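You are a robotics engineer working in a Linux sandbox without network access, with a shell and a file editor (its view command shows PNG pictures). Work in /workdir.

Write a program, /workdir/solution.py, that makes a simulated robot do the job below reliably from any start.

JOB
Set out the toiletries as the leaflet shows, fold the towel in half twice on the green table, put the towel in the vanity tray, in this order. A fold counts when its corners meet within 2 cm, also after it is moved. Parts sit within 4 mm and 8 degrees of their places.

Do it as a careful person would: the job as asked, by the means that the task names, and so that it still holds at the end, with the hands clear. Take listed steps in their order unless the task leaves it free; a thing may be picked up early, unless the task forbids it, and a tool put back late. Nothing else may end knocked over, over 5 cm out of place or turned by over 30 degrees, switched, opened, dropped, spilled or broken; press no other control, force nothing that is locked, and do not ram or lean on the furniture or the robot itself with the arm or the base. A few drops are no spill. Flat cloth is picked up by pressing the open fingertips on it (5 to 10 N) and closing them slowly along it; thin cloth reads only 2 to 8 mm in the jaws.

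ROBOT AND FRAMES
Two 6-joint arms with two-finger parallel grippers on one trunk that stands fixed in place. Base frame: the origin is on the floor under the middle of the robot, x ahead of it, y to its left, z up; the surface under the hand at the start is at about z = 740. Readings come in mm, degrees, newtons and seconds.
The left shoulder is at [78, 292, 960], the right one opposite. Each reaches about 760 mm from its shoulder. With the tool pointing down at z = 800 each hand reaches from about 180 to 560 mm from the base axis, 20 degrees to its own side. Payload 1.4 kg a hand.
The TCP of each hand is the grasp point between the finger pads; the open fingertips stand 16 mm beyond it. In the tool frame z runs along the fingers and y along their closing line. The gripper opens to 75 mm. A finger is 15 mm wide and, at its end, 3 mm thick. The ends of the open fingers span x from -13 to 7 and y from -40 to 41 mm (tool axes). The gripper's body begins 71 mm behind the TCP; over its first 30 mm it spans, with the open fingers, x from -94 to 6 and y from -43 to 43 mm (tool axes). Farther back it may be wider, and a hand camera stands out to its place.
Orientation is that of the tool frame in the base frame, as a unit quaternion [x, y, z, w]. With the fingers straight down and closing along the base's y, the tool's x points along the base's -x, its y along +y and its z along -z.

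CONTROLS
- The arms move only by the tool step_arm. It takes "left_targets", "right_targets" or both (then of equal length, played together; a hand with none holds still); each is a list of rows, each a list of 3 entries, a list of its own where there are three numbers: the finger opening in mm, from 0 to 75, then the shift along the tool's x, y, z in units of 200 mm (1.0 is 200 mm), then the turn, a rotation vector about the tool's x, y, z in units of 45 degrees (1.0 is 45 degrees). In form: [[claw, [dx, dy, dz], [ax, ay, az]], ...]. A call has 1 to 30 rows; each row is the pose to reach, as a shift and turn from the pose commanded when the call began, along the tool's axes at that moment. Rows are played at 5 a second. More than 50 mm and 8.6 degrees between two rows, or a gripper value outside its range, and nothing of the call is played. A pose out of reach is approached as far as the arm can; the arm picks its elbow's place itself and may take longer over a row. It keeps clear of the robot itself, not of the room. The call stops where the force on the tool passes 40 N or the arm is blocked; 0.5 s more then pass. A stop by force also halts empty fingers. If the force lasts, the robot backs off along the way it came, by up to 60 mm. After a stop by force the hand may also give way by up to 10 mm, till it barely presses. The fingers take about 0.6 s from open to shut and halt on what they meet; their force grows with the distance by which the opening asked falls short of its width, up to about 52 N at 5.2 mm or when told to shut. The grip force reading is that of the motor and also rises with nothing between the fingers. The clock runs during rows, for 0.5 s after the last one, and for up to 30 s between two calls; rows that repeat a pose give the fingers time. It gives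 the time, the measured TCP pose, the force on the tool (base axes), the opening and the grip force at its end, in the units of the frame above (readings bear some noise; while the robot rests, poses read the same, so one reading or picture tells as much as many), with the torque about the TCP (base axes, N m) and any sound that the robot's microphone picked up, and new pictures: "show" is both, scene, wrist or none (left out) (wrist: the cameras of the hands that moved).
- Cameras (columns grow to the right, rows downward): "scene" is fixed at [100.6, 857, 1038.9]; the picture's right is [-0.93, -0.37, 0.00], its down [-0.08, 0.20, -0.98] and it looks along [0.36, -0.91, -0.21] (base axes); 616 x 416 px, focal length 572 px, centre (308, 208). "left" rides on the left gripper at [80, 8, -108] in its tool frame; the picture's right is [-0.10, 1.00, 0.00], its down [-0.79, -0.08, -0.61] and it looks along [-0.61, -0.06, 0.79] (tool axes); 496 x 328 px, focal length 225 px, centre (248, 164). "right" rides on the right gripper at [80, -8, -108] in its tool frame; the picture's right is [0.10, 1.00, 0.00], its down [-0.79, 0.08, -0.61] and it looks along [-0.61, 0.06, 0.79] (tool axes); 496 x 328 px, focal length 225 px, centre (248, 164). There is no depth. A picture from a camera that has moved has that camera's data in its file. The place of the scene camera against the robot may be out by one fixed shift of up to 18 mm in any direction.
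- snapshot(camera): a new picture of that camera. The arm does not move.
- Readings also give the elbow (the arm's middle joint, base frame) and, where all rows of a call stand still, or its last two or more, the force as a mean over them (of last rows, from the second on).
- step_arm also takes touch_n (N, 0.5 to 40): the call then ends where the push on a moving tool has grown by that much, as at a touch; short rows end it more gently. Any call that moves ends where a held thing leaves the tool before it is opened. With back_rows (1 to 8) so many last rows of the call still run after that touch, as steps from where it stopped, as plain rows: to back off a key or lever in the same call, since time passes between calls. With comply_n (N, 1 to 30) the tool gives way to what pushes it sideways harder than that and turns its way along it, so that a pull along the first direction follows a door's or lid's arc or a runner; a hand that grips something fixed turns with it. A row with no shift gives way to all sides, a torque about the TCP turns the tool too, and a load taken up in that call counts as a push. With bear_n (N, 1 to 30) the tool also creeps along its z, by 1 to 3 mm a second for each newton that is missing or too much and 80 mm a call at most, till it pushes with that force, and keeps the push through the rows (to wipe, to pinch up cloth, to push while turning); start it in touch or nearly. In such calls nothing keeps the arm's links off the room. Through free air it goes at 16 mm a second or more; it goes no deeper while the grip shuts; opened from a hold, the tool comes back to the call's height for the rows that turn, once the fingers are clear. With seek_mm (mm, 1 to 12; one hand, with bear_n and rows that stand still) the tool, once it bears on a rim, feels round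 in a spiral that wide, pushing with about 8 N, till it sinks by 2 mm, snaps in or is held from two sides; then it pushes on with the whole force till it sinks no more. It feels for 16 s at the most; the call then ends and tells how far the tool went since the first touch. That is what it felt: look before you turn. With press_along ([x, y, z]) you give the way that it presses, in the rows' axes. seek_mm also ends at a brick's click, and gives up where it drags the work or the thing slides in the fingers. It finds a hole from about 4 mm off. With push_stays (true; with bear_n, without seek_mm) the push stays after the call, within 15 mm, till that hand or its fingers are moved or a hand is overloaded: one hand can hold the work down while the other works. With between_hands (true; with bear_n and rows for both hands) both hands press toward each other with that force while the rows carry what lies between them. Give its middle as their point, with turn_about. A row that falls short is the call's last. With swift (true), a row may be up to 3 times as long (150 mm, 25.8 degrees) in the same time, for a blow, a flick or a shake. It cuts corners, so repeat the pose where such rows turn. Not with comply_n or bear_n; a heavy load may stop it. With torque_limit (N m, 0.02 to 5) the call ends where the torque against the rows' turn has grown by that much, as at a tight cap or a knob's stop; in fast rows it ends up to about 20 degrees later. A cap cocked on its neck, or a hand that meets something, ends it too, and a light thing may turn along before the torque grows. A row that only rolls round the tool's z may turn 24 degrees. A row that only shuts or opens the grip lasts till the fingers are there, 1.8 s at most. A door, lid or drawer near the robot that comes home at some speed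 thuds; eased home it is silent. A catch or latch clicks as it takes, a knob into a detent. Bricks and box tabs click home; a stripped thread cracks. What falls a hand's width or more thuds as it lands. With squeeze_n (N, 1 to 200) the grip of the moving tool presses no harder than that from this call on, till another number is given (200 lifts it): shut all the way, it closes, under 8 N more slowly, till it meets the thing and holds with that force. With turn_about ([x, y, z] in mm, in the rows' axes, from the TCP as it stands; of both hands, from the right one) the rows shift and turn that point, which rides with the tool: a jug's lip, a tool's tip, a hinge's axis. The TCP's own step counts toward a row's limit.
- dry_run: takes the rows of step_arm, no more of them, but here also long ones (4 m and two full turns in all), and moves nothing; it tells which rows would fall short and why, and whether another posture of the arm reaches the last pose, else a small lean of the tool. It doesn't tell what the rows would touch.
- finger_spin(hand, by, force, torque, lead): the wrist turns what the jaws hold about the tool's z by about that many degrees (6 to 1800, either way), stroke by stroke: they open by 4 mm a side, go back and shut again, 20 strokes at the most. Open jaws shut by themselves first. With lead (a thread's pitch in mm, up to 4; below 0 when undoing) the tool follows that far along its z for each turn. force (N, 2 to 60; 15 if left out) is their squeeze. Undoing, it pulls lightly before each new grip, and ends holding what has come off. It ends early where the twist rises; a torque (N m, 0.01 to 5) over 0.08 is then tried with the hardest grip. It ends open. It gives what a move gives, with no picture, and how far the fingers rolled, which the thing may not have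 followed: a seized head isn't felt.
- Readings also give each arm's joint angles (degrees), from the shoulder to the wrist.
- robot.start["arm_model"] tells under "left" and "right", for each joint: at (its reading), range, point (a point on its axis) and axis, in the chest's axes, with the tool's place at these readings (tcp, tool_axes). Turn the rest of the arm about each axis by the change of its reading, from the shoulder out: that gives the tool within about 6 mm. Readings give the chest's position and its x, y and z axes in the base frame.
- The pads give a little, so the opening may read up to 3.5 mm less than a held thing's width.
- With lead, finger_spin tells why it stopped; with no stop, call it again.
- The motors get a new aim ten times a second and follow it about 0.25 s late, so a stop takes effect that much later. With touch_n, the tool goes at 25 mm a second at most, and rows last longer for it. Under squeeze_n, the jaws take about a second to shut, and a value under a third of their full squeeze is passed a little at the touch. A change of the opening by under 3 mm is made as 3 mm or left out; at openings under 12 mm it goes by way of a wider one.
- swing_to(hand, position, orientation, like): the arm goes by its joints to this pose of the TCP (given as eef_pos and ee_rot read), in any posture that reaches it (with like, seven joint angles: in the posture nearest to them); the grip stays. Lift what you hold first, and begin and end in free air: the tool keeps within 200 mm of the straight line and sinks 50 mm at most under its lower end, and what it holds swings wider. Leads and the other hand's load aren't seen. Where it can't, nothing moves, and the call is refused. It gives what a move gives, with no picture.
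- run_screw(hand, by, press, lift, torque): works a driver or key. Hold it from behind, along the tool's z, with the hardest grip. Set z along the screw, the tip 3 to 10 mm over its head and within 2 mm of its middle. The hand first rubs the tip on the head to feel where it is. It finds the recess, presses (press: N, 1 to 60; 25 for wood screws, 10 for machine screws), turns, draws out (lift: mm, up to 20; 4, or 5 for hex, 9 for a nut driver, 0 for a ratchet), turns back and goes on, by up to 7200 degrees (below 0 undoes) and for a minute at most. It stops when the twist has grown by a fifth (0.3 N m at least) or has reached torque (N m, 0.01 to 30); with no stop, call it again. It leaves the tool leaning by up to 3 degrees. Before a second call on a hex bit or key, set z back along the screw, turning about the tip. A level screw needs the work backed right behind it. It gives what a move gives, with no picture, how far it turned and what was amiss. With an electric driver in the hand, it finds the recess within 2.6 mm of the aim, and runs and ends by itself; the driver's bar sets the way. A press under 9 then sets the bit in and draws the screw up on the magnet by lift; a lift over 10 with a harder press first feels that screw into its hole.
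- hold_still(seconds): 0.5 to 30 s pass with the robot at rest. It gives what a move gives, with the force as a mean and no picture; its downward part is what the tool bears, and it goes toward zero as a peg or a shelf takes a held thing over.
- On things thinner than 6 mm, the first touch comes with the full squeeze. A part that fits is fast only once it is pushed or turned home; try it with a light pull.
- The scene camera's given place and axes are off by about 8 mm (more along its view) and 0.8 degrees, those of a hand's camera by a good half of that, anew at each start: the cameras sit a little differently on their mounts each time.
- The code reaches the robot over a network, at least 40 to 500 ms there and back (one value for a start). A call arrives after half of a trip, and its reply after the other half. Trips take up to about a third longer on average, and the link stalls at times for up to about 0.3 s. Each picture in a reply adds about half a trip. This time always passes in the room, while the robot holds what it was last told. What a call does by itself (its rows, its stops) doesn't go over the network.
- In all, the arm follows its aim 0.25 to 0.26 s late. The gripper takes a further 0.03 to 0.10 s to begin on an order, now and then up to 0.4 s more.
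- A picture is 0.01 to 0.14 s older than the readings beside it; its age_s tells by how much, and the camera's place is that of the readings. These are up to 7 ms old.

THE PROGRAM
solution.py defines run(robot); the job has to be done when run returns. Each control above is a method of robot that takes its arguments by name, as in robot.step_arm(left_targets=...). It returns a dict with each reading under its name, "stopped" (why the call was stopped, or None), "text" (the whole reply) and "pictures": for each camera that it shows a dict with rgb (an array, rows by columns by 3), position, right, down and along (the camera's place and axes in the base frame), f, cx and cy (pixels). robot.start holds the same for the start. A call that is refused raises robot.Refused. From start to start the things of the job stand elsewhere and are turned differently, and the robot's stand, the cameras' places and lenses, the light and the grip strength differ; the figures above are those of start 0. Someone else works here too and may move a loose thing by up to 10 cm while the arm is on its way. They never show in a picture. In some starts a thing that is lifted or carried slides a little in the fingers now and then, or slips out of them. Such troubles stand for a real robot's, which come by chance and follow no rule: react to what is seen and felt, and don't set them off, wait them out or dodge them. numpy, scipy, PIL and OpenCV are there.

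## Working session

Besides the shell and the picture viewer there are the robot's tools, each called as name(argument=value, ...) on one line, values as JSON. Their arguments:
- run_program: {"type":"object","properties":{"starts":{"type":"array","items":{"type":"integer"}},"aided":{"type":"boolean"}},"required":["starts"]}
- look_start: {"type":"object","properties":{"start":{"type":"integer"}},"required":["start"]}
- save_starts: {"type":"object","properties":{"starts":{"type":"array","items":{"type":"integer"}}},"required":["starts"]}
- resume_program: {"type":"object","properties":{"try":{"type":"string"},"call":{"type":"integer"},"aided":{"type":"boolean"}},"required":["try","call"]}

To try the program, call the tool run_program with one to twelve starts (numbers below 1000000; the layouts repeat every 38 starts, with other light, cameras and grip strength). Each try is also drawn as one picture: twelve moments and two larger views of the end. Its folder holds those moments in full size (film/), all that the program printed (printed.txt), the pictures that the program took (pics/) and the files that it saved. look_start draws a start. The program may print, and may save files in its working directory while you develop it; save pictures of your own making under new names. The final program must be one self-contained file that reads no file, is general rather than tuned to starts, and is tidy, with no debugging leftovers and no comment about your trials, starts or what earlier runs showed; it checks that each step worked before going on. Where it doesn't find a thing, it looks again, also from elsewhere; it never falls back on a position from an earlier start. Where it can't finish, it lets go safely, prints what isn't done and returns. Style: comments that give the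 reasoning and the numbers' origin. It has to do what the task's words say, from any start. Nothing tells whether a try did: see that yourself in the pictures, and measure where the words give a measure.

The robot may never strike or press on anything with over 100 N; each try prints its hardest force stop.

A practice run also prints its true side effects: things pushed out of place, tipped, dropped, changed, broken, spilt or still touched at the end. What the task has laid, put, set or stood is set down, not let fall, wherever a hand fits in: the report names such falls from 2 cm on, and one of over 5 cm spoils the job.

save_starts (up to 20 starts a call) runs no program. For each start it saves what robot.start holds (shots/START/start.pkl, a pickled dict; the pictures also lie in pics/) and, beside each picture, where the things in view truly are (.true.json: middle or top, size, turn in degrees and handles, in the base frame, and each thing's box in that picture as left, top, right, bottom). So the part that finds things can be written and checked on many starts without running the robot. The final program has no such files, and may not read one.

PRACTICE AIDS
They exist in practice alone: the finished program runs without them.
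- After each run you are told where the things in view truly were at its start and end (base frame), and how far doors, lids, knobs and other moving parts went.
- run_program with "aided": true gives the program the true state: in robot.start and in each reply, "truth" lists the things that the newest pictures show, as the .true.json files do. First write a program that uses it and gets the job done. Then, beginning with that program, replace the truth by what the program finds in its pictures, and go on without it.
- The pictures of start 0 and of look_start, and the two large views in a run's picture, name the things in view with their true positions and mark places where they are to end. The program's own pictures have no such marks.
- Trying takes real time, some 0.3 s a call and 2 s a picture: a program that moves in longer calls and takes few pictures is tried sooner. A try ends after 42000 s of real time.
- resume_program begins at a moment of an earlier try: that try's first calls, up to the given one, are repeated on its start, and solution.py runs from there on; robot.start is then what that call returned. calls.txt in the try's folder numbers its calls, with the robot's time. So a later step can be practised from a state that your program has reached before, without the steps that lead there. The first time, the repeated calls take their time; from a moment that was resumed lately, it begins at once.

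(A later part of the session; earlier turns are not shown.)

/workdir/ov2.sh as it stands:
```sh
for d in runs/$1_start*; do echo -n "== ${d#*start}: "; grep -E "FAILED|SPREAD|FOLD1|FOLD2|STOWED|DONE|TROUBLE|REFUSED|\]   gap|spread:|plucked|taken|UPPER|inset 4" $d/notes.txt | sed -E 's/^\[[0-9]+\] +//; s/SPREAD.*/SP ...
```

```bash
cd /workdir && bash ov2.sh 096; echo; bash ov2.sh 097; cat an28.py; cat an23.py
```

```text
== 1212: spread: an arm did not get to its goal|SPREAD|FOLD1 [1, 21]|gap 21.19 20.60 7.00|FAILED 1 corners do not meet|UPPER|FOLD1 [9, 17]|gap 17.67 14.99 3.00|FAILED 1 corners do not meet|UPPER|FOLD1 [6, 9]|gap 12.28 10.00 0.83|FOLD2 [16]|inset 4 [ 5.45 -12.39 0. ] True|STOWED 14|DONE|
== 1235: SPREAD|FOLD1 [3, 18]|gap 16.40 16.58 7.00|FAILED 1 corners do not meet|UPPER|FOLD1 [4, 9]|gap 11.74 11.98 4.75|FOLD2 [15]|inset 4 [ 8.23 -13.32 0. ] True|STOWED 12|DONE|
== 1240: SPREAD|FOLD1 [6, 16]|gap 14.23 12.00 7.00|FOLD2 [14]|inset 4 [ 4.68 -6.25 0. ] True|STOWED 12|DONE|
== 1241: SPREAD|FOLD1 [3, 13]|gap 14.92 9.07 7.00|FOLD2 [14]|inset 4 [ -1.25 -11.93 0. ] True|STOWED 14|DONE|
== 1242: taken|SPREAD|FOLD1 [4, 20]|gap 19.90 16.50 7.00|FAILED 1 corners do not meet|UPPER|FAILED 0 edge is not where it should be|UPPER|FAILED 0 the towel is not in the fingers|UPPER|FOLD1 [8, 10]|gap 11.77 8.36 3.90|FOLD2 [15]|inset 4 [ 2.7 -8.53 0. ] True|STOWED 12|DONE|
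== 1243: TROUBLE the soap cannot be brought to its well|SPREAD|FOLD1 [2, 22]|gap 21.39 18.83 7.00|FAILED 1 corners do not meet|UPPER|FAILED 0 edge is not where it should be|UPPER|FOLD1 [1, 7]|gap 8.82 1.78 3.00|FAILED 1 corners do not meet|UPPER|FOLD1 [0, 13]|gap 13.49 9.50 6.35|FOLD2 [13]|inset 4 [ 3.52 -11.56 0. ] True|STOWED 13|DONE|
== 1244: SPREAD|FOLD1 [3, 13]|gap 13.87 12.00 7.00|FOLD2 [11]|inset 4 [-0.18 -7. 0. ] True|STOWED 10|DONE|
== 1245: TROUBLE (right hand): the held thing left the tool|SPREAD|FAILED 0 the towel is not in the fingers|taken|SPREAD|FOLD1 [4, 9]|gap 10.57 8.00 7.00|FOLD2 [12]|inset 4 [ 0.5 -15. 0. ] True|STOWED 13|DONE|
== 1246: TROUBLE the dental kit is no longer where it was|TROUBLE the soap has slipped out|SPREAD|FOLD1 [9, 23]|gap 21.79 19.55 7.00|FAILED 1 corners do not meet|UPPER|FAILED 0 edge is not where it should be|plucked|spread: the towel is not in the fingers|taken|SPREAD|FOLD1 [2, 15]|gap 17.19 13.31 3.00|FAILED 1 corners do not meet|UPPER|FOLD1 [2, 12]|gap 13.85 9.00 1.37|FOLD2 [12]|inset 4 [ 0.58 -16.02 0. ] True|STOWED 10|DONE|
== 1247: SPREAD|FOLD1 [7, 9]|gap 10.54 5.72 7.00|FOLD2 [17]|inset 4 [ -0.34 -13. 0. ] True|STOWED 15|DONE|
== 1250: TROUBLE (left hand): the held thing left the tool|TROUBLE (left hand): the held thing left the tool|taken|taken|SPREAD|FOLD1 [20, 13]|gap 14.70 6.68 7.00|FOLD2 [21]|inset 4 [ 5.31 -2.08 0. ] True|STOWED 17|DONE|
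== 1273: TROUBLE the soap is not where it was put|taken|taken|taken|taken|taken|spread: a part of the towel is out of reach|SPREAD|FOLD1 [3, 16]|gap 24.75 20.37 7.00|FAILED 1 corners do not meet|UPPER|FOLD1 [6, 15]|gap 15.41 11.49 3.00|FOLD2 [14]|inset 4 [ 5.74 -13.86 0. ] True|STOWED 11|DONE|

== 1242: taken|SPREAD|FOLD1 [4, 12]|gap 12.19 8.04 7.00|FOLD2 [13]|inset 4 [-0.26 -9.61 0. ] True|STOWED 9|DONE|
== 1243: SPREAD|FOLD1 [1, 20]|gap 18.69 16.00 7.00|FAILED 1 corners do not meet|UPPER|UPPER|UPPER|plucked|spread: the towel is not in the fingers|plucked|FAILED 0 the towel could not be spread out|spread: the towel is not in the fingers|plucked|FAILED 0 the towel could not be spread out|plucked|plucked|spread: (left hand): the held thing left the tool|SPREAD|FOLD1 [3, 20]|gap 21.06 17.72 4.33|FAILED 1 corners do not meet|UPPER|FOLD1 [10, 14]|gap 15.02 12.93 0.63|FOLD2 [17]|inset 4 [ -0.71 -13.02 0. ] True|STOWED 13|DONE|
== 1246: TROUBLE (right hand): the held thing left the tool|TROUBLE the dental kit is no longer where it was|SPREAD|FAILED 0 the towel is not in the fingers|SPREAD|FOLD1 [4, 19]|gap 14.14 11.00 7.00|FOLD2 [10]|inset 4 [ 3.5 -7. 0. ] True|STOWED 8|DONE|
== 1248: SPREAD|FAILED 0 the towel is not in the fingers|SPREAD|FOLD1 [2, 14]|gap 15.37 11.00 7.00|FOLD2 [16]|inset 4 [ 0.5 -10. 0. ] True|STOWED 15|DONE|
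== 1249: SPREAD|FOLD1 [4, 16]|gap 17.15 18.00 7.00|FAILED 1 corners do not meet|UPPER|FOLD1 [12, 10]|gap 11.73 8.95 4.21|FOLD2 [15]|inset 4 [ 3.61 -13.45 0. ] True|STOWED 13|DONE|
== 1251: SPREAD|FOLD1 [6, 15]|gap 17.28 15.50 7.00|FAILED 1 corners do not meet|UPPER|UPPER|UPPER|plucked|plucked|FAILED 0 the towel could not be spread out|plucked|spread: the towel is not in the fingers|plucked|SPREAD|FOLD1 [10, 4]|gap 10.37 6.50 4.80|FOLD2 [13]|inset 4 [ 0.39 -14.99 0. ] True|STOWED 15|
Stopped, since the mouthwash does not stay in its well. Not done: make sure that the toiletries are still in their wells.
== 1252: SPREAD|FOLD1 [4, 13]|FAILED 1 corners do not meet|UPPER|FOLD1 [6, 15]|gap 12.82 13.00 7.00|FOLD2 [14]|inset 4 [ -0. -11.5 0. ] True|STOWED 25|DONE|
== 1253: taken|SPREAD|FOLD1 [5, 15]|gap 17.08 14.81 7.00|FAILED 1 corners do not meet|UPPER|FOLD1 [4, 15]|gap 15.94 13.50 5.03|FOLD2 [11]|inset 4 [ 0.79 -8.02 0. ] True|STOWED 12|DONE|
== 1254: SPREAD|FOLD1 [6, 14]|gap 14.23 9.51 7.00|FOLD2 [14]|inset 4 [ 0. -16.5 0. ] True|STOWED 11|DONE|
== 1255: SPREAD|FOLD1 [8, 13]|gap 14.50 35.00 7.00|FAILED 1 corners do not meet|UPPER|UPPER|FOLD1 [4, 13]|FAILED 1 corners do not meet|UPPER|UPPER|FAILED 0 the towel is not in the fingers|UPPER|FAILED 0 the towel is not in the fingers|UPPER|FOLD1 [13, 22]|gap 17.99 22.00 3.00|FAILED 1 corners do not meet|UPPER|FOLD1 [27, 24]|FAILED 1 the first fold is askew|UPPER|FAILED 0 (right hand): the held thing left the tool|UPPER|FAILED 0 the towel is not in the fingers|UPPER|FOLD1 [4, 9]|gap 13.85 15.22 -1.00|FOLD2 [19]|inset 4 [ 2.34 -12.94 0. ] True|STOWED 15|DONE|
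== 1256: taken|taken|taken|SPREAD|FOLD1 [4, 19]|gap 17.91 15.94 7.00|FAILED 1 corners do not meet|UPPER|UPPER|UPPER|plucked|plucked|plucked|spread: the towel is not in the fingers|plucked|plucked|FAILED 0 the towel could not be spread out|taken|SPREAD|FOLD1 [14, 2]|gap 15.47 9.13 4.54|FOLD2 [14]|inset 4 [ -1.88 -11.85 0. ] True|STOWED 16|DONE|
== 1288: spread: an arm did not get to its goal|SPREAD|FOLD1 [6, 23]|gap 19.72 19.37 7.00|FAILED 1 corners do not meet|plucked|plucked|plucked|FAILED 0 the towel could not be spread out|taken|SPREAD|FOLD1 [24, 1]|gap 17.90 9.34 3.23|FAILED 1 corners do not meet|UPPER|FOLD1 [20, 4]|gap 14.56 12.00 2.42|FOLD2 [17]|inset 4 [15.15 -1.3 0. ] True|STOWED 14|DONE|
import sys,re,glob,numpy as np
rows=[]
for run in sys.argv[1:]:
  for d in sorted(glob.glob(f'runs/{run}_start*')):
    try: T=open(d+'/notes.txt').read()
    except OSError: continue
    for part in T.split('] UPPER')[1:]:
        part=re.split('FAILED|FOLD1|shot',part)[0]
        h=re.search(r'hover (\[\[.*?\]\])',part); p=re.search(r'pinched (\[\[.*?\]\]) tips (\[\[.*?\]\])',part); g=re.findall(r'pinch (\w+) \[(.*?)\] gap (\S+).*pitch (\S+)',part); u=re.search(r'hanging (\[\[.*?\]\])',part)
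        if not(h and p): continue
        H,P,tips=(np.array(eval(x),float) for x in (h[1],p[1],p[2])); ins=re.findall(r'inset 2 \[(.*?)\]',part)
        for i,(name,off,gap,pitch) in enumerate(g):
            k=np.flatnonzero(H[:,1]*(1-2*i)>0)
            t=tips[tips[:,1]*(1-2*i)>0]
            if len(k)!=2: continue
            lo,up=k[np.argsort(H[k,2])]
            led=re.findall(r'led %s .* gap (\S+)'%name,part)
            Z=np.array(eval(u[1]))[[lo,up],2] if u else None
            rows.append((float(gap),name,'later',led[:2],'up-lo',(H[up]-H[lo])[:2].tolist(),'z',H[[lo,up],2].tolist(),'tip-up',(t[0]-H[up])[:2].tolist() if len(t) else None,'moved',(P-H)[[lo,up],0].tolist(),'inset',round(float(ins[i].split()[0])),'held',None if Z is None else (Z>200).astype(int).tolist(),d[5:]))
for r in sorted(rows,key=lambda r:r[:2]): print(*r)
import sys,re,glob,numpy as np
np.set_printoptions(linewidth=200,suppress=True,precision=2)
rows=[];names=[]
for run in sys.argv[1:]:
  for d in sorted(glob.glob(f'runs/{run}_start*')):
    try: T=open(d+'/notes.txt').read()
    except OSError: continue
    yaw=float(re.search(r'\] site \[.*?\] (-?\d+)',T)[1]) if '] site' in T else 0
    c,s_=np.cos(np.radians(yaw)),np.sin(np.radians(yaw))
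    al=lambda t:abs(np.array(t.split(),float)@[-s_,c,0])
    for part in T.split('] FOLD1 ')[1:]:
        P=np.array(eval(re.match(r'(\[\[.*?\]\])',part)[1]),float)
        m=re.search(r'FOLD2 (\[\[.*?\]\])',part); r2=re.findall(r'inset 2 \[(.*?)\]',part); r=re.search(r'inset 4 \[(.*?)\]',part); s=re.search(r'STOWED .*?(\[\[.*\]\]) D (\d+)',part)
        if not(m and r and len(r2)==2): continue
        L=sorted(np.flatnonzero(P[:,1]>0),key=lambda i:P[i,2]); mate={0:1,1:0,2:3,3:2}; o=[L[0],L[1],mate[L[1]],mate[L[0]]]
        Q=np.array(eval(m[1]),float); Q[0]=0; Q=Q[o]-Q[o[0]]
        rows.append((al(r2[1]),al(r2[0]),(P[o[2]]-P[o[3]])[1],(P[o[1]]-P[o[0]])[1],Q[2,1]-Q[3,1],Q[3,1],al(r[1]),int(s[2]) if s else -1)); names.append(d[5:])
R=np.array(rows)
for i in np.argsort(R[:,0]): print('short %4.0f bare %2.0f | true right %3.0f left %3.0f | L3-L4 %3.0f L4 %3.0f read %3.0f final %3d'%tuple(R[i]),names[i])
for lo,hi in ((0,5),(5,8),(8,11),(11,14),(14,17),(17,40)):
    k=(R[:,0]>=lo)&(R[:,0]<hi); print(lo,hi,k.sum(),R[k].mean(0),R[k].std(0))
```

```bash
cd /workdir && cat src/40_room.py; sed -n 1,162p src/dev.py
```

```text
# ---------------------------------------------------------------- the room

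CRUISE = 900.0  # a hand at this height passes over everything on the table but the leaflet
NO_LOAD = np.zeros((0, 4))


class Chart:
    """A grid of square cells on the level, for maps."""

    def __init__(self, low, high, step):
        self.low, self.step = np.array(low[:2], float), step
        self.cells = grid(np.arange(low[0], high[0], step), np.arange(low[1], high[1], step))

    def read(self, image, points):
        return pick(image, ((points[..., :2] - self.low) / self.step)[..., ::-1])

    @staticmethod
    def hull(mask):
        corners = cv2.convexHull(np.argwhere(mask)[:, ::-1].astype(np.int32))
        return cv2.fillConvexPoly(np.zeros(mask.shape, np.uint8), corners, 1) > 0

    def depth(self, mask):
        """How far each cell lies inside the mask; below zero outside."""
        return (ndimage.distance_transform_edt(mask) - ndimage.distance_transform_edt(~mask)
                + np.where(mask, -0.5, 0.5)) * self.step


def largest(mask):
    labels = ndimage.label(mask)[0]
    return labels == np.bincount(labels.ravel(), minlength=2)[1:].argmax() + 1


class Room:
    """Where the table is, what stands on it, and how the hands get about without meeting anything."""

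    def __init__(self, body, tray, views):
        self.body, self.tray = body, tray
        self.chart = Chart([-400, -850], [1300, 1300], 5.0)
        self.green = self.seen = 0
        self.things = {}  # name: balls (x, y, z, radius)
        self.add(views)
        for arm in body.arms:  # look on toward the table's ends, as far as the way is known to be free
            for swung in (-20, -45, -70, -95):
                q = PARKED + [swung, 0, 0, 0, 0, 0]
                p, R = arm.pose(q)
                if self.clearance(arm, p, R) < 20 or self.chart.read(self.table, p - 250 * R[:, 0]) < 0:
                    break
                body.swing({arm: q})
                views.append(body.look(arm))
                self.add(views[-1:])

    def add(self, views):
        chart, cells = self.chart, at(self.chart.cells, TABLE_Z)
        for view in views:
            green = ndimage.binary_opening(view.table() & (np.hypot(view.red, view.blue) < 0.12), iterations=2)
            self.green = self.green + (view.sample(green, cells) > 0.5)
            self.seen = self.seen + (view.sample(view.free, cells) > 0.5)
        own = self.tray.to_own(cells)[..., :2]
        tray = (np.abs(own) < TRAY_HALF + 4).all(-1)
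        top = largest((self.green > 0) | tray)
        top = chart.hull(top & (self.green >= np.maximum(2, 0.8 * self.seen)))
        # Behind the tray, whatever hides the table is the leaflet's stand. Beyond the table there may be
        # walls, except on the robot's side.
        stand = top & (own[..., 0] > TRAY_HALF[0] + 4) & (self.green < np.maximum(1, 0.25 * self.seen))
        stand = ndimage.binary_opening(stand, np.ones((9, 9)))
        shoulders = np.min([norm(chart.cells - arm.base[:2]) for arm in self.body.arms], 0) < 130
        self.air, self.stand = chart.depth(chart.hull(top | shoulders)), chart.depth(stand)
        self.table = chart.depth(top & ~stand)
        self.place_tray(self.tray)

    def place_tray(self, tray):
        beside = (np.abs(tray.to_own(at(self.chart.cells, 0.0))[..., :2]) > TRAY_HALF + 4).any(-1)
        for balls in self.things.values():  # what is in the tray goes along with it
            if self.tray.ground(balls[0, :3]) > TABLE_Z:
                balls[:, :3] = tray.to_room(self.tray.to_own(balls[:, :3]))
        self.tray, self.bare = tray, self.chart.depth((self.table > 0) & beside)

    def tray_astray(self, views):
        """Whether the views show table where the tray should be, or wood beside it."""
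        ring = heading(np.arange(0, 360, 3.0))[:, :2]
        ring /= np.abs(ring).max(1, keepdims=True)
        inside, outside = (self.tray.to_room(at(ring * (TRAY_HALF + more), TABLE_Z + 12)) for more in (-8, 22))
        return any(view.sample(view.table(), inside).sum() + view.sample(view.wood(), outside).sum() > 14
                   for view in views)

    def look_at_tray(self):
        """The tray is loose. Take over a new place for it if a picture fits that clearly better. Returns the views."""
        tray, fits, views = self.tray, [], self.look(self.tray.to_room([-65, -45, TRAY_TOP]))
        if not views:
            raise Failure("there is no room to look at the tray")
        for view in views:
            _, x, y, yaw = spot_tray(view)
            guess = Tray(x, y, tray.yaw + wrap(yaw - tray.yaw, 90))
            guess.filled = tray.filled
            fits += [TrayFit(view, tray, True, 0.3), TrayFit(view, guess, False, 0.3)]
        shifts = [norm(fit.tray().to_room(SEATS) - tray.to_room(SEATS)).max() for fit in fits]
        shift, fit = max(zip(shifts, fits), key=lambda pair: pair[1].count * (1.4 if pair[0] < 6 else 1))
        note("tray", [fit.count for fit in fits], np.array(shifts))  #dbg
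        if shift >= 6 and fit.count > 60:
            self.place_tray(fit.tray())
        return views

    def clearance(self, arm, p, R, gap=OPEN, ignore=(), load=NO_LOAD):
        """For each pose, how far the hand and its load stay from everything. The fingers may touch table and tray."""
        balls = np.r_[hand_balls(gap), load]
        centres, radii = p[..., None, :] + balls[:, :3] @ np.swapaxes(R, -1, -2), balls[:, 3]
        beside = norm(np.maximum(np.abs(self.tray.to_own(centres)) - [*TRAY_HALF, TRAY_TOP], 0))
        ground = np.minimum(beside, centres[..., 2] - TABLE_Z)
        lean = 0.4 * (centres[..., 2:] - TABLE_Z) * self.tray.axes[:, 0]  # the leaflet leans back by 22 degrees
        stand = -self.chart.read(self.stand, centres - lean)
        room = np.minimum.reduce([self.chart.read(self.air, centres), stand, np.where(radii > 12, ground, np.inf)])
        other = placed_balls(self.body.left if arm is self.body.right else self.body.right)
        return (np.minimum(room, self.distance(centres, ignore, arms=other)) - radii).min(-1)

    def distance(self, points, ignore, **more):
        """From each point to the nearest of the things."""
        balls = np.concatenate([NO_LOAD] + [b for name, b in dict(self.things, **more).items() if name not in ignore])
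        return (norm(points[..., None, :] - balls[:, :3]) - balls[:, 3]).min(-1, initial=np.inf)

    def best_pose(self, arm, p, R, cost, gap=OPEN, ignore=(), margin=8.0, elbow=0.0):
        """The index of the cheapest of these poses that is clear and in reach with the elbow bent so far, or None."""
        p = np.broadcast_to(p, (len(R), 3))
        order = np.argsort(cost)[:np.isfinite(cost).sum()]
        for some in (order[i:i + 60] for i in range(0, len(order), 60)):
            some = some[self.clearance(arm, p[some], R[some], gap, ignore) > margin]
            if len(some):
                q, reached = arm.solve(p[some], R[some], margin=5.0)
                for index in some[reached & (q[:, 2] > elbow)]:
                    return index
        return None

    def travel(self, arm, p, R, heights=(CRUISE, CRUISE + 60), **what):
        """Go to a pose: up, across at the lowest of the heights at which the way is clear, and down."""
        here, goal = arm.pose(), arm.solve(p, R)[0]
        far = norm((here[0] - p)[:2]) > 30 or norm(turn_of(here[1].T @ R)) > 20
        for height in heights:
            ends = [arm.solve(at(place, height), axes, q)[0] if far and place[2] < height else q
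                    for place, axes, q in ((*here, arm.q), (p, R, goal))]
            way = np.linspace(*ends, 30)[2:-2]
            if self.clearance(arm, *arm.pose(way), arm.gap, **what).min() > 8 and arm.elbow_room(way).min() > 4:
                break
        if norm(arm.pose(ends[0])[0] - here[0]) > 8:
            self.body.move(arm, arm.pose(ends[0]))
        self.body.swing({arm: np.array([ends[1], goal])})

    def look_at(self, arm, point, distance, side=0.0):
        """Take a picture of a point from as steeply above as the arm reaches, `side` degrees to the left of that."""
        yaw, pitch, lean, share = grid(np.arange(-45, 46, 15), np.arange(-15, 61, 5), [0, 0.5, 1],
                                       [0.8, 0.9, 1, 1.2]).reshape(-1, 4).T
        R = tool(bearing(point - arm.base) + yaw, pitch, -side * lean)
        # The line of sight through the middle of the strip that the fingers leave free: 17 degrees off the tool's z.
        p = point - apply(R, arm.mount()[0] + distance * share[:, None] * [-0.29, 0.0, 0.96])
        cost = np.abs(pitch + 12) + 0.7 * np.abs(yaw) + 80 * np.abs(share - 1) + (2 * abs(side) + 1) * (1 - lean)
        best = self.best_pose(arm, p, R, cost + 1e3 * (p[:, 2] < TABLE_Z + 60), arm.gap, margin=15.0)
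        if best is None:
            return None
        self.travel(arm, p[best], R[best])
        return self.body.look(arm)

    def look_over(self, view, spots, needs):
        """Take another picture like this one, from the posture that shows the most needed of these spots steeply."""
        arm = view.arm
        q = grid(np.arange(-100, 71, 14), [-25, -5, 15, 35], [45, 65, 85, 105], [50, 66, 82], [65, 90, 115],
                 np.arange(-105, 106, 35)).reshape(-1, 6).astype(float)
        p, R = arm.pose(q)
        eye, axes = arm.camera(p, R)
        shown = pick(ndimage.binary_erosion(view.free, iterations=8), view.project(spots, eye[:, None], axes)) > 0.9
        sight = eye[:, None] - spots
        worth = (shown * unit(sight)[..., 2] / np.maximum(norm(sight), 300) ** 0.5) @ needs
        worth *= (p[:, 2] > TABLE_Z + 100) & (norm(eye - view.eye) > 100)
        best = self.best_pose(arm, p, R, -worth, arm.gap, margin=15.0)
        if best is None:
            raise Failure("there is no room to look around")
        self.travel(arm, p[best], R[best])
        return self.body.look(arm)

    def nearer_arm(self, spot):
        return min(self.body.arms, key=lambda arm: norm(arm.base - spot))

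    def look(self, spot):
        """Two pictures of a spot, from either side, by the nearer hand."""
        arm = self.nearer_arm(spot)
        self.make_way(arm)
        if arm.gap:  # shut fingers hide least
            self.body.move(arm, (at(arm.pose()[0], max(CRUISE, arm.pose()[0][2])), arm.pose()[1]))
            self.body.grip(arm, 0)
        return list(filter(None, (self.look_at(arm, spot, 340, side) for side in (-15, 15))))

    def make_way(self, arm):
        self.park(*[other for other in self.body.arms if other is not arm])

    def park(self, *arms):
        """Draw the hands in, swung as far to their own sides as there is room."""
        for arm in arms:
            q = PARKED + np.outer(np.arange(-30, 21, 5), [1, 0, 0, 0, 0, 0])
            p, R = arm.pose(q)
            best = np.minimum(self.clearance(arm, p, R), 30).argmax()
            if np.abs(arm.q - q[best]).max() > 3:
                self.travel(arm, p[best], R[best])


def placed_balls(arm):
    """Balls that fill out a hand and its forearm where they are now."""
    (p, R), joints, balls = arm.pose(), arm.chain(arm.q)[2][0], hand_balls(arm.gap)
    balls = balls[(balls[:, 3] > 10) | (balls[:, 2] > 0)]
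    return np.r_[np.c_[p + balls[:, :3] @ R.T, balls[:, 3] + 15], np.c_[np.linspace(joints[2], joints[3], 5), [65] * 5]]



# ======== development only
import pickle as _pickle, time as _time, traceback as _tb, zlib as _zlib
_LOG = []; _NOTES = []; _T = {}
def note(*a):
    s = ' '.join(np.array2string(x, precision=1 if np.abs(x).max(initial=0) > 30 else 2, suppress_small=True, max_line_width=400).replace('\n', '') if isinstance(x, np.ndarray) else ('%.2f' % x if isinstance(x, (float, np.floating)) else str(x)) for x in a)
    _NOTES.append('[%d] %s' % (len(_LOG) - 1, s))
def truth(name):
    return _T.get(name)
def _keep(r):
    r = dict(r)
    for t in r.get('truth') or []:
        _T[t['name'] + ('_top' if 'top' in t else '')] = t
    r['pictures'] = {k: dict(v, rgb=cv2.imencode('.png', v['rgb'])[1]) for k, v in r.get('pictures', {}).items()}
    return r
class _Logged:
    def __init__(s, robot):
        s._r = robot; s.start = robot.start; s.Refused = robot.Refused; _LOG.append(('start', {}, _keep(robot.start)))
    def __getattr__(s, n):
        def f(**k):
            _snap()
            try: r = getattr(s._r, n)(**k)
            except s.Refused as e:
                _LOG.append((n, k, str(e))); note('REFUSED', n, str(e)); raise
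            _LOG.append((n, k, _keep(r)))
            extra = [x + ': ' + str(r[x]) for x in r if not x.startswith(('left_', 'right_', 'chest', 'left joints', 'right joints')) and x not in ('stopped', 'text', 'time_s', 'truth', 'pictures', 'taken')]
            if extra: note('   >>', n, *extra)
            return r
        return f
_run = run
def run(robot):
    t = _time.time(); c = _time.process_time()
    try: _run(_Logged(robot))
    except Exception:
        note(_tb.format_exc()); print(_tb.format_exc()[-300:])
    note('real', _time.time() - t, 'cpu', _time.process_time() - c)
    _dump_state(); _pickle.dump(_LOG, open('log.pkl', 'wb')); open('notes.txt', 'w').write('\n'.join(_NOTES) + '\n')

def _unpack(r):
    return dict(r, pictures={k: dict(v, rgb=cv2.imdecode(v['rgb'], 1)) for k, v in r['pictures'].items()})
class _Replay:
    class Refused(Exception): pass
    def __init__(s, d): s.L = _pickle.load(open('/workdir/runs/%s/log.pkl' % d, 'rb')); s.i = 0; s.start = _unpack(s.L[0][2])
    def __getattr__(s, n):
        def f(**k):
            s.i += 1; assert s.L[s.i][0] == n
            if isinstance(s.L[s.i][2], str): raise s.Refused(s.L[s.i][2])
            _LOG.append(s.L[s.i]); _keep(dict(s.L[s.i][2], pictures={}))
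            return _unpack(s.L[s.i][2])
        return f
def mine(tray, p):
    """true base coordinates -> the program's frame"""
    t = truth('vanity tray_top')
    return tray.to_room((np.array(p) - at(t['top'], 0)) @ turn((t['yaw'] + 90) * UP) + [0, 34, 0])
_KEPT = {}; _SNAPS = {}
def keep(**k): _KEPT.update(k)
def _snap():
    import copy
    if 'body' in _KEPT: _SNAPS[len(_LOG) - 1] = [copy.deepcopy(a.__dict__) for a in _KEPT['body'].arms]
def _dump_state():
    _snap()
    _pickle.dump((_SNAPS, {k: (type(v).__name__, {a: b for a, b in v.__dict__.items() if isinstance(b, (np.ndarray, float, int, str, bool, np.floating))}) for k, v in _KEPT.items() if k != 'body'}), open('state.pkl', 'wb'))
def resume(robot, d, call):
    """body and kept objects as they were after that call of that try"""
    snaps, objs = _pickle.load(open('/workdir/runs/%s/state.pkl' % d, 'rb'))
    L = _pickle.load(open('/workdir/runs/%s/log.pkl' % d, 'rb'))
    del _LOG[:]; _T.clear()
    for e in L[:call + 1]:
        _LOG.append(e if len(_LOG) == 0 or isinstance(e[2], str) else (e[0], e[1], dict(e[2], pictures={})))
        if not isinstance(e[2], str): _keep(dict(e[2], pictures={}))
    body = Body.__new__(Body); body.robot = robot; body.arms = []
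    for s in snaps[call]:
        a = Arm.__new__(Arm); a.__dict__.update(s); a.read(robot.start); body.arms.append(a)
    body.left, body.right = body.arms
    out = {}
    for k, (c, s) in objs.items():
        o = globals()[c].__new__(globals()[c]); o.__dict__.update(s); out[k] = o
    keep(body=body, **out)
    return body, out
def ortho(views, cells, z=745.):
    ims = []
    for v in views:
        m = v.project(at(cells, z)).astype(np.float32)
        ims.append(cv2.remap(v.rgb * v.free[..., None], m, None, cv2.INTER_LINEAR))
    ims = np.array(ims); w = (ims[..., 1:2] > 5) * ims[..., 1:2] ** 2
    return (ims * w).sum(0) / (w.sum(0) + 1e-6)
def corners_true(tray):
    t = truth('towel')
    return mine(tray, t['own_corners']) if t and truth('vanity tray_top') else np.zeros((0, 3))
_SHOTS = []
def shot(room, o):
    """picture of the work area in the tray's frame, 2 mm a pixel"""
    cells = room.tray.to_room(at(grid(np.arange(300, -300, -2.), np.arange(880, -100, -2.)), 745.))
    im = np.clip(ortho(o.views, cells) * [0.83, 1, 0.85], 0, 255).astype(np.uint8)
    cs = cv2.findContours((o.chart.read(o.mask, cells) > .5).astype(np.uint8), cv2.RETR_LIST, cv2.CHAIN_APPROX_NONE)[0]
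    for c in cs: im[c[::4, 0, 1], c[::4, 0, 0]] = (0, 0, 255)
    _SHOTS.append([len(_LOG) - 1, im, room.tray])
    C = corners_true(room.tray)
    for i, c in enumerate(C): mark(c, (255, 0, 0), '%d:%d' % (i, c[2] - 740))
    cv2.putText(im, '%d %.2f' % (len(_LOG) - 1, o.cover), (4, 14), 0, 0.5, (255, 255, 0))
    note('shot', len(o.views), 'cover', o.cover, C.round(), truth('towel') and truth('towel')['lies_open'])
    _save_shot()
def _px(p):
    o = _SHOTS[-1][2].to_own(at(p, 0.)); return (int(round((880 - o[1]) / 2)), int(round((300 - o[0]) / 2)))
def _save_shot(): cv2.imwrite('shot%04d.png' % _SHOTS[-1][0], _SHOTS[-1][1][..., ::-1])
def mark(p, colour=(255, 255, 0), text='', to=None):
    if not _SHOTS: return
    im = _SHOTS[-1][1]; cv2.circle(im, _px(p), 2, colour, -1)
    if to is not None: cv2.line(im, _px(p), _px(to), colour, 1)
    if text: cv2.putText(im, text, (_px(p)[0] + 3, _px(p)[1] - 3), 0, 0.35, colour)
    _save_shot()
def prepare(robot):
    body = Body(robot); keep(body=body)
    tray, views = calibrate(body)
    room = Room(body, tray, views); keep(tray=tray, room=room)
    room.park(body.right)
    return room
def resume_room(robot, d, call):
    body, K = resume(robot, d, call); room = K['room']; room.body = body; room.tray = K['tray']; room.things = {}
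    for (kind, name), seat in zip([(Bottle, "lotion"), (Bottle, "mouthwash"), (Bottle, "bath gel"), (Carton, "dental kit"), (Soap, "soap")], SEATS):
        room.things[name] = kind(name, seat).balls(room.tray.to_room(seat), room.tray.axes)
    room.chart = Chart([-400, -850], [1300, 1300], 5.0)
    return room
def st(room, tag, *cams):
    for c in cams or ('scene',): room.body.robot.snapshot(camera=c)
    L = room.body.left; t = truth('towel')
    note(tag, corners_true(room.tray).round(), t['lies_open'], t['top_z'], 'gap', L.opening, 'tips', L.pose()[0] + L.pose()[1] @ PINCH)
    return corners_true(room.tray)
_NAMES = {'lotion': 'lotion bottle', 'mouthwash': 'mouthwash bottle', 'bath gel': 'bath gel bottle', 'dental kit': 'dental kit', 'soap': 'wrapped soap'}
def off_truth(tray, item, foot, axes):
    """centre minus true centre, yaw minus true yaw, true tilt"""
    t = truth(_NAMES[item.name])
    if not t or not truth('vanity tray_top'): return np.zeros(0)
    return np.r_[foot + item.height / 2 * axes[:, 2] - mine(tray, t['centre']), 0 if item.round else wrap(bearing(axes[:, 1]) - t['yaw'], 180), t['tilt']].round(1)

def tw(T, tag, *cams):
    """true corners in the site's frame; a packet's corners against its first, in its own axes"""
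    for c in cams: T.body.robot.snapshot(camera=c)
    C = corners_true(T.room.tray)
    if not len(C): return note(tag)
    own = lambda p: (p - T.site[0]) @ turn(T.site[1] * UP)
    tips = [own(a.pose()[0] + a.pose()[1] @ PINCH).round().astype(int).tolist() for a in T.body.arms if a.gap == 0 and a.opening > 0.5]
    D = norm((C[:, None] - C)[..., :2])[np.triu_indices(4, 1)]
    P = own(C)
    if D.max() < 80: P[1:] -= P[0]; D = D[[D.argmax()]]
    note(tag, str(P.round().astype(int).tolist()).replace(' ', ''), 'tips' * bool(tips), str(tips or '').replace(' ', ''), 'D', D[D < 80].round().astype(int).tolist())
def setup(robot, d, call):
    room = resume_room(robot, d, call)
    T = Towel(room); keep(towel=T)
    return T
def pk(T, tag, *cams):
    """packet: centre, axis bearing, corners against the lowest in its own axes"""
    for c in cams: T.body.robot.snapshot(camera=c)
    t = truth('towel'); tray = T.room.tray
    if not t or not truth('vanity tray_top'): return note(tag)
    C, Q, M = corners_true(tray), mine(tray, t['corners']), mine(tray, t['centre'])
    i = norm((Q - C.mean(0))[:, :2]).argmin(); Q = np.roll(Q, -i, 0)
    a, b = Q[0] - Q[1] + Q[3] - Q[2], Q[0] - Q[3] + Q[1] - Q[2]
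    if norm(a) < norm(b): a, b = b, a
    P = (C - C[0]) @ turn(bearing(a) * UP)
    note(tag, 'mid', tray.to_own(M)[:2].round(), 'axis %d %d' % (bearing(a), bearing(b)), 'size %d %d' % (norm(a) / 2, norm(b) / 2), 'top', t['top_z'], 'z0 %d' % (C[0, 2] - 740), str(P[1:].round().astype(int).tolist()).replace(' ', ''), 'D %d' % norm((C[:, None] - C)[..., :2]).max())
    return M, bearing(a)
```

```bash
cd /workdir && cat build.py; ls -t exp | head -20; cat exp/probe.txt; cat an24.py; grep -n "TRAY_\|BAY_" src/30_tray.py | head -20; tail -32 runs/097_start1252/notes.txt | cut -c1-220
```

```text
"""build.py [exp file] | build.py final"""
import sys,glob
arg=sys.argv[1] if len(sys.argv)>1 else None
src=''.join(open(f).read() for f in sorted(glob.glob('/workdir/src/[0-9]*.py')))
if arg=='final':
    src=''.join(l for l in src.splitlines(True) if not l.rstrip().endswith('#dbg')).rstrip()+'\n'
else:
    if arg: src+=open(arg).read()
    src+=open('/workdir/src/dev.py').read()
compile(src,'solution.py','exec')
open('/workdir/solution.py','w').write(src)
src_097
probe.txt
final_086.txt
src_086
e33.py
e34.py
final_078.txt
src_077
e32.py
src_075
e_dog.py
src_074
src_072
src_069
e31.py
final_065.txt
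src_064
towel_v9.txt
tmp.py
e30.txt
def run(robot):
    print("stopped:", robot.start["stopped"], "| out of reach" * ("hand out of reach" in robot.start["text"]))
    print("gaps", robot.start["left_finger_gap"], robot.start["right_finger_gap"], robot.start["right_eef_pos"])
    for camera in ("scene", "left", "right"):
        for t in robot.snapshot(camera=camera).get("truth") or []:
            if t["name"] == "towel":
                print(t["own_corners"], t["centre"], t["top_z"])
                return
"""shift of the layers between STAGED and STOWED against the pinch's readings"""
import sys,re,glob,numpy as np
for run in sys.argv[1:]:
  for d in sorted(glob.glob(f'runs/{run}_start*')):
    try: T=open(d+'/notes.txt').read()
    except OSError: continue
    m=re.search(r'STAGED .*?size (\d+) (\d+) top ([\d.]+).*?(\[\[.*?\]\]) D (\d+)(.*?)STOWED mid \[(.*?)\].*?size (\d+) (\d+) top ([\d.]+) z0 (\d+) (\[\[.*?\]\]) D (\d+)',T,re.S)
    if not m: continue
    A,B=(np.array([[0,0,0]]+eval(m[i]),float) for i in (4,12)); z=np.argsort(A[:,2]); A,B=A[z]-A[z[0]],B[z]-B[z[0]]
    p=re.findall(r'pinch (\w+) \[(.*?)\] gap ([\d.]+) .*pitch (\S+) felt (\S+)',m[6])
    print(d[5:],'shift',(B-A)[1:,0].astype(int),'D',m[5],'->',m[13],'size',m[1],m[8],'top',m[3],'mid',m[7],'z0',m[11],p)
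5:TRAY_HALF = np.array([138.0, 142.0])
6:TRAY_TOP = TABLE_Z + 24
7:TRAY_FLOOR = TABLE_Z + 6
8:BAY_MIDDLE, BAY_HALF = np.array([0.0, 34.0]), np.array([130.0, 100.0])
12:SEATS = np.array([[x, WELL_Y, TRAY_TOP - depth] for x, depth in ((110, 16), (60, 16), (10, 16), (-40, 16), (-100, 6))])
35:        if (np.abs(own - BAY_MIDDLE) < BAY_HALF).all():
36:            return TRAY_FLOOR
37:        return TRAY_TOP if (np.abs(own) < TRAY_HALF).all() else TABLE_Z
55:        return ((eye[:2] - xy) * normal).sum(1) / (eye[2] - TRAY_TOP)
62:    xy, out = rectangle(0, TRAY_HALF, 28)
63:    add(xy, -out, TRAY_TOP, facing(xy, out) < -0.02, True)
67:    add(xy, -out, TRAY_TOP, facing(xy, out) > 0.3)
68:    for middle, half, count in ((BAY_MIDDLE, BAY_HALF, 24), ([SQUARE_WELL_X, WELL_Y], SQUARE_WELL_HALF, 4)):
70:        add(xy, out, TRAY_TOP, facing(xy, -out) > 0.25)
74:        add(xy, out, TRAY_TOP, (facing(xy, -out) > 0.25) | (radius < 20))  # the deep wells are dark all round
129:        middle = self.view.hit(self.view.project(TRAY_TOP * UP, self.eye, self.axes), TRAY_TOP)
147:    wood, table = (view.sample(image, at(cells, TRAY_TOP - 8)) for image in (view.wood(), view.table()))
229:    marks = tray.to_room(at(grid([-120, -40, 40, 120], [-130, -80, 30, 130]).reshape(-1, 2), TRAY_TOP))
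[415] pinched [[20,195,3],[22,-192,3],[10,-182,10],[16,198,7]] tips [[57,-169,6]] D [5, 16]
[417]   led left [ 0.47 -0.59  1.24] [0 5 0] gap 4.20
[419] over [[20,195,3],[10,-74,82],[-10,-42,70],[-4,3,4]] tips [[64,147,74]] D [78]
[420]   led left [ 0.43 -0.99  1.31] [0 5 0] gap 4.20
[421] down [[20,195,3],[10,-35,47],[-5,-7,31],[-4,4,4]] tips [[66,170,28]] D [41]
[424] FOLD2 [[20,195,3],[-6,-8,26],[-4,6,13],[-5,4,4]]   D [14]
[432] shot 2 cover 0.24 [[439. 467. 743.] [433. 459. 769.] [435. 473. 756.] [434. 471. 747.]] 0.27
[432] packet [-126.3  501.6  740. ] 90.00 [196.9 136.9]
[435]   corner left [432.7 476.2 742.8] -43.80 [0.75 1.  ]
[435]   inset 4 [ -0.  -11.5   0. ] True
[445] tray [np.int64(51), np.int64(54), np.int64(93), np.int64(95)] [2.46 4.95 1.15 1.01]
[455] shot 3 cover 0.24 [[439. 467. 743.] [433. 459. 769.] [435. 473. 756.] [434. 471. 747.]] 0.27
[455] packet [-126.5  500.6  740. ] 87.00 [193.  136.7]
[458]   slid [-4.63  7.6   0.66] [-5.3  2.6  2.8]
[471] shot 3 cover 0.24 [[471. 271. 743.] [465. 263. 769.] [466. 277. 756.] [465. 275. 747.]] 0.27
[471] packet [-88.6 310.  740. ] 93.00 [194.5 138.9]
[471] STAGED mid [-87. 309.] axis 93 -176 size 195 134 top 779.00 z0 3 [[-8,6,26],[6,5,13],[4,6,4]] D 14
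[479]   pinch right [-0.92  0.54  1.76] gap 9.00 [-2.9 -5.   5.5] pitch 45 felt 5.61
[480] pinched mid [-86. 310.] axis 95 -176 size 189 124 top 781.00 z0 3 [[-15,6,26],[6,4,13],[5,6,4]] D 21
[482]   led right [ 3.3  -0.03 -0.72] [ 0 45  0] gap 8.20
[484] laid mid [-39.  32.] axis 92 -178 size 178 131 top 805.00 z0 9 [[-21,5,26],[4,0,14],[1,5,5]] D 25
[494] shot 2 cover 0.24 [[520.  -2. 749.] [516. -23. 774.] [520.   2. 763.] [515.  -1. 754.]] 0.26
[494] packet [-37.  30. 740.] 90.00 [200.1 139.9]
[495] STOWED mid [-39.  29.] axis 91 -179 size 192 134 top 788.00 z0 9 [[-21,5,25],[4,0,14],[1,5,5]] D 25
[501] tray [np.int64(46), np.int64(46), np.int64(92), np.int64(93)] [2.05 4.07 1.07 0.98]
[501] at well lotion 0.46 [0.48 0.94] [ 0.25 -0.67  0.1 ] truth [-0. -0.  0. -0. -0.]
[501] at well mouthwash 0.46 [0.48 0.94] [0.05 0.73 0.06] truth [-1.  2.  0. -0. -0.]
[501] at well bath gel 0.39 [0.41 0.94] [2.05 0.02 0.15] truth [ 1.  1.  0. -0. -0.]
[501] at well dental kit 0.46 [0.5  0.88] [ 0.11 -0.66  0.23] truth [ 1.  -0.   0.   0.1 -0. ]
[501] at well soap 0.62 [0.64 0.95] [-1.58 -1.51  0.1 ] truth [-0. -1.  0. -0. -0.]
[502] DONE
[502] real 944.37 cpu 36.85
```

```bash
cd /workdir && cat src/20_view.py; sed -n 170,322p src/10_arm.py
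```

```text
# ---------------------------------------------------------------- pictures

def camera_axes(picture):
    return turn(turn_of(np.c_[picture["right"], picture["down"], picture["along"]]))


def log_colour(rgb):
    """log(red / green) and log(blue / green): these hardly change in a shadow."""
    logs = np.log(cv2.GaussianBlur(rgb.astype(np.float32), (0, 0), 0.8) + 3)
    return logs[..., 0] - logs[..., 1], logs[..., 2] - logs[..., 1]


def table_colour(rgb):
    """The table's colour in one camera. All colours are measured against it,
    which takes out the cast of that camera and of the light."""
    red, blue = log_colour(rgb)
    green = (red + blue < -0.18) & (red < 0.04) & (red > -0.4) & (blue > -0.45) & (rgb[..., 1] > 45)
    return np.array([np.median(red[green]), np.median(blue[green])]) if green.any() else np.array([-0.19, -0.17])


class View:
    """One hand picture with the calibrated pose of its camera."""

    def __init__(self, arm, picture):
        self.arm, self.opening = arm, arm.opening
        self.f, self.middle = picture["f"], np.array([picture["cx"], picture["cy"]]) - 0.5
        self.size = np.array(picture["rgb"].shape[1::-1])
        self.rgb = picture["rgb"] * np.exp([-arm.white[0], 0, -arm.white[1]]).astype(np.float32)
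        self.light = self.rgb.mean(2)
        self.red, self.blue = log_colour(self.rgb)
        # The picture's own pose is given more finely than the joint readings.
        R = camera_axes(picture) @ arm.eye_axes.T
        read_p, read_R = arm.chain(arm.q)[:2]
        miss = np.r_[picture["position"] - R @ arm.eye - read_p[0], turn_of(R @ read_R[0].T)]
        self.q = arm.q + np.linalg.solve(arm.jacobian(arm.q)[0], miss) + arm.slack
        self.place()

    def place(self):
        """Work out the camera's pose and what its own hand hides, by the present calibration."""
        self.eye, self.axes = self.arm.camera(*self.arm.pose(self.q))
        finger = np.array([(7, 0, 15), (7, 3, 15), (-6, 0, 16), (6, 24, -60), (6, 28, -72), (6, 19, -45),
                           (6, 0, -72), (-94, 0, -58), (-94, 24, -72)], float)
        parts = [(finger + [0, self.opening / 2, 0]) * [1, side, 1] for side in (-1, 1)]
        parts.append(grid([-94.0, 6.0], [-45.0, 45.0], [-100.0, -63.0]).reshape(-1, 3))
        hand = np.zeros(self.light.shape, np.uint8)
        for part in parts:
            cv2.fillConvexPoly(hand, cv2.convexHull(np.rint(self.project(part, *self.arm.mount())).astype(np.int32)), 1)
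        self.free = cv2.dilate(hand, np.ones((5, 5), np.uint8)) == 0

    def project(self, points, eye=None, axes=None):
        local = (points - self.eye) @ self.axes if eye is None else (points - eye) @ axes
        return local[..., :2] / np.maximum(local[..., 2:], 1) * self.f + self.middle

    def rays(self, pixels):
        return at((pixels - self.middle) / self.f, 1.0) @ self.axes.T

    def hit(self, pixels, z):
        """Where the pixels' rays meet the level z."""
        rays = self.rays(pixels)
        return self.eye + rays * ((z - self.eye[2]) / np.minimum(rays[..., 2:], -1e-3))

    def sample(self, image, points):
        """What an image of this view shows at points in the room (0 outside the picture)."""
        return pick(image, self.project(points))

    def table(self, darkest=14):
        return self.free & (self.red < 0.11) & (self.red + self.blue < 0.16) & (self.light > darkest)

    def wood(self):
        return self.free & (self.red > 0.37) & (self.blue < -0.08)


def pick(image, pixels):
    columns, rows = np.reshape(pixels, (-1, 2)).T
    return ndimage.map_coordinates(np.asarray(image, np.float32), [rows, columns], order=1).reshape(pixels.shape[:-1])


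def strongest(slopes, offsets):
    """For each row of slopes across an edge: where it peaks, to a fraction of a step, and how high."""
    rows, i = np.arange(len(slopes)), slopes[:, 1:-1].argmax(1) + 1
    before, peak, after = slopes[rows, i - 1], slopes[rows, i], slopes[rows, i + 1]
    fraction = np.clip(0.5 * (before - after) / (before - 2 * peak + after - 1e-9), -0.5, 0.5)
    proper = (peak >= np.maximum(before, after)) & (np.minimum(before, after) > 0)
    return offsets[i] + fraction * (offsets[1] - offsets[0]), peak * proper


        outright, so that it is known from here on."""
        p, R = self.chain_pose(arm)
        like = np.zeros(7)
        like[arm.joints] = arm.command = arm.q.copy()
        try:
            self.call("swing_to", hand=arm.name, position=p.tolist(),
                      orientation=Rotation.from_matrix(R).as_quat().tolist(), like=like.tolist())
        except self.robot.Refused as refusal:  #dbg
            note("anchor refused", refusal)  #dbg
        except self.robot.Refused:
            pass  # the reading is then the best guess

    @staticmethod
    def chain_pose(arm):
        p, R = arm.chain(arm.q)[:2]
        return p[0], R[0]

    def play(self, tracks, **options):
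        """Send rows of commanded joint angles and openings, {arm: (angles, gaps)}."""
        tracks, before = split_long_rows(tracks), {arm: arm.gap for arm in tracks}
        while all(len(gaps) for _, gaps in tracks.values()):
            rows, count = {}, 30
            for arm, (angles, gaps) in tracks.items():
                p, R = arm.chain(np.r_[[arm.command], angles[:count]])[:2]
                shifts, turns = (p[1:] - p[0]) @ R[0] / 200, turn_of(R[0].T @ R[1:]) / 45
                rows[arm] = [[float(np.clip(gap, 0, OPEN)), shift.tolist(), turned.tolist()]
                             for gap, shift, turned in zip(gaps, shifts, turns)]
                # Far from the call's first pose, a small turn is a long step of the rotation vector.
                count = min([len(turns), *np.flatnonzero(norm(np.diff(turns, axis=0)) > 8.4 / 45) + 1])
            reply = self.call("step_arm", **{arm.name + "_targets": rows[arm][:count] for arm in rows}, **options)
            for arm, (angles, gaps) in tracks.items():
                arm.command, arm.gap = angles[count - 1], rows[arm][count - 1][0]
                tracks[arm] = angles[count:], gaps[count:]
            if reply["stopped"]:
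                note("STOPPED", reply["stopped"])  #dbg
                for arm in tracks:
                    self.anchor(arm)
                    if before[arm] > 0:  # the fingers have halted too
                        arm.gap = arm.opening
                raise (Slipped if "left the tool" in reply["stopped"] else Failure)(reply["stopped"])
            if "hand out of reach" in reply["text"]:  # that ends the call for both hands
                short = max(norm(arm.pose(arm.command)[0] - arm.pose()[0]) for arm in tracks)
                for arm in tracks:
                    self.anchor(arm)
                if short > 15:
                    raise Failure("an arm did not get to its goal")

    def track(self, tracks, press=0.0, way=-UP, **options):
        """Lead the joints along rows of angles, commanding each ahead by its drag and by what it takes to press (N)."""
        commands = {}
        for arm, (angles, gaps) in tracks.items():
            lead, leads = np.clip(arm.command - arm.q, -DRAG, DRAG), []
            for q in angles:
                lead = np.clip(lead + 12 * (q - arm.q), -DRAG, DRAG)
                leads.append(lead)
                arm.follow(q)
            commands[arm] = (angles + leads + press * arm.lean(angles, way), gaps)
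        self.play(commands, **options)

    def move_all(self, paths, speed=150.0, **options):
        """Move hands together in straight lines through {arm: [(p, R) or (p, R, gap), ...]}."""
        knots, spans = {}, 1e-3
        for arm, path in paths.items():
            p, R = (np.array([now] + [knot[i] for knot in path]) for i, now in enumerate(arm.pose()))
            gaps = [arm.gap]
            for knot in path:
                gaps.append(knot[2] if len(knot) > 2 else gaps[-1])
            turns = turn_of(R[1:] @ R[:-1].transpose(0, 2, 1))
            knots[arm] = p, R, turns, gaps
            spans = np.maximum(spans, np.maximum(norm(np.diff(p, axis=0)) / speed, norm(turns) / 30))
        share = timing(spans)
        leg = np.minimum(share.astype(int), len(spans) - 1)
        part = (share - leg)[:, None]
        tracks = {}
        for arm, (p, R, turns, gaps) in knots.items():
            angles = arm.solve(p[leg] + part * (p[leg + 1] - p[leg]), turn(part * turns[leg]) @ R[leg], arm.q)[0]
            if norm(arm.pose(angles)[0] - p[leg] - part * (p[leg + 1] - p[leg])).max() > 2: note("unreached rows", arm.name, norm(arm.pose(angles)[0] - p[leg] - part * (p[leg + 1] - p[leg])).max(), p[-1])  #dbg
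            tracks[arm] = angles, np.interp(share, np.arange(len(gaps)), gaps)
        self.track(tracks, **options)

    def move(self, arm, *path, **options):
        self.move_all({arm: path}, **options)

    def swing(self, goals, speed=190.0):
        """Move by the joints to {arm: angles}, or through rows of them. That stays in reach all the way."""
        stops, spans = {arm: np.vstack([arm.q, q]) for arm, q in goals.items()}, 1e-3
        for arm, q in stops.items():
            p, R = arm.pose(between(q, np.linspace(0, len(q) - 1, 10 * len(q) - 9)))
            steps = np.maximum(norm(np.diff(p, axis=0)) / speed, norm(turn_of(R[1:] @ R[:-1].transpose(0, 2, 1))) / 32)
            spans = np.maximum(spans, 10 * steps.reshape(-1, 10).max(1))
        self.track({arm: (between(q, timing(spans)), arm.gap) for arm, q in stops.items()})

    def nudge(self, arm, tip, goal):
        """A small step of a point of the tool toward a goal. Any joint that turns back sticks and then jumps, so
        only the shoulder and the wrist are used: on the way down they keep their direction."""
        (p, R), J, fine = arm.pose(), arm.jacobian(arm.q)[0], [1, 3, 4]
        step, lead = np.zeros(6), arm.command - arm.q
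        step[fine] = np.linalg.solve((J[:3] + np.radians(np.cross(J[3:].T, R @ tip)).T)[:, fine], goal - p - R @ tip)
        pull = np.sign(step) * np.clip(np.sign(step) * lead, 0.7 * DRAG, 1.3 * DRAG)
        lead = np.where(np.abs(step) > 0.09, step + pull, np.clip(lead, -0.5 * DRAG, 0.5 * DRAG))
        self.play({arm: ((arm.q + lead)[None], arm.gap)})
        p, R = arm.pose()
        return p + R @ tip

    def lower(self, arm, tip, goal):
        """Let a point of the tool down to a goal, in steps so short that the soft arm presses with 3 N at most.
        Returns where the point has got to."""
        step = np.clip(2.5 * arm.give(), 4, 9)
        halts, point = 0, arm.pose()[0] + arm.pose()[1] @ tip
        while halts < 2 and point[2] > goal[2] + 0.5:
            before, point = point, self.nudge(arm, tip, at(goal, max(point[2] - step, goal[2] - 2.5)))
            halts += point[2] > before[2] - 1.2
            note("    lower", point - goal)  #dbg
        return point

    def grip(self, arm, gap, rows=1, press=0.0, **options):
        """Work the fingers, over that many rows, with the arm at rest or first made to press down (N)."""
        gaps = np.r_[[arm.gap] * (2 if press else 0), np.linspace(arm.gap, gap, rows + 1)[1:]]
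        leans = np.outer(np.linspace(0.7, 1, len(gaps)), press * arm.lean(arm.q))
        self.play({arm: (arm.command + leans, gaps)}, **options)

    def lift_hands(self):
        for arm in self.arms:
            p, R = arm.pose()
            if p[2] < TABLE_Z + 90:
                with suppress(Failure):  # then it has risen as far as it can
                    self.move(arm, (at(p, TABLE_Z + 130), R), speed=100)

    def look(self, arm):
        self.call("hold_still", seconds=0.5)  # a picture is older than its pose, so the arm must be at rest
        return View(arm, self.robot.snapshot(camera=arm.name)["pictures"][arm.name])


def split_long_rows(tracks):
    """Put in rows wherever a step would come near the limit of 50 mm and 8.6 degrees."""
    rows, parts = {}, 1
    for arm, (angles, gaps) in tracks.items():
        rows[arm] = np.c_[np.r_[[arm.command], angles], np.r_[arm.gap, np.broadcast_to(gaps, len(angles))]]
        p, R = arm.chain(rows[arm][:, :6])[:2]
        sizes = np.maximum(norm(np.diff(p, axis=0)) / 48, norm(turn_of(R[1:] @ R[:-1].transpose(0, 2, 1))) / 7.6)
        parts = np.maximum(parts, np.ceil(sizes).astype(int))
    for arm, r in rows.items():
        rows[arm] = np.concatenate([np.linspace(a, b, n + 1)[1:] for a, b, n in zip(r, r[1:], parts)])
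    return {arm: (r[:, :6], r[:, 6]) for arm, r in rows.items()}


def timing(spans):
    """How far along legs of these durations (s) each row is, easing in and out over two rows."""
    ends = np.r_[0, np.cumsum(spans)]
    steps = np.convolve(np.ones(int(np.ceil(5 * ends[-1]))), [1, 2, 1])
    return np.interp(np.cumsum(steps) / steps.sum() * ends[-1], ends, np.arange(len(ends)))
```

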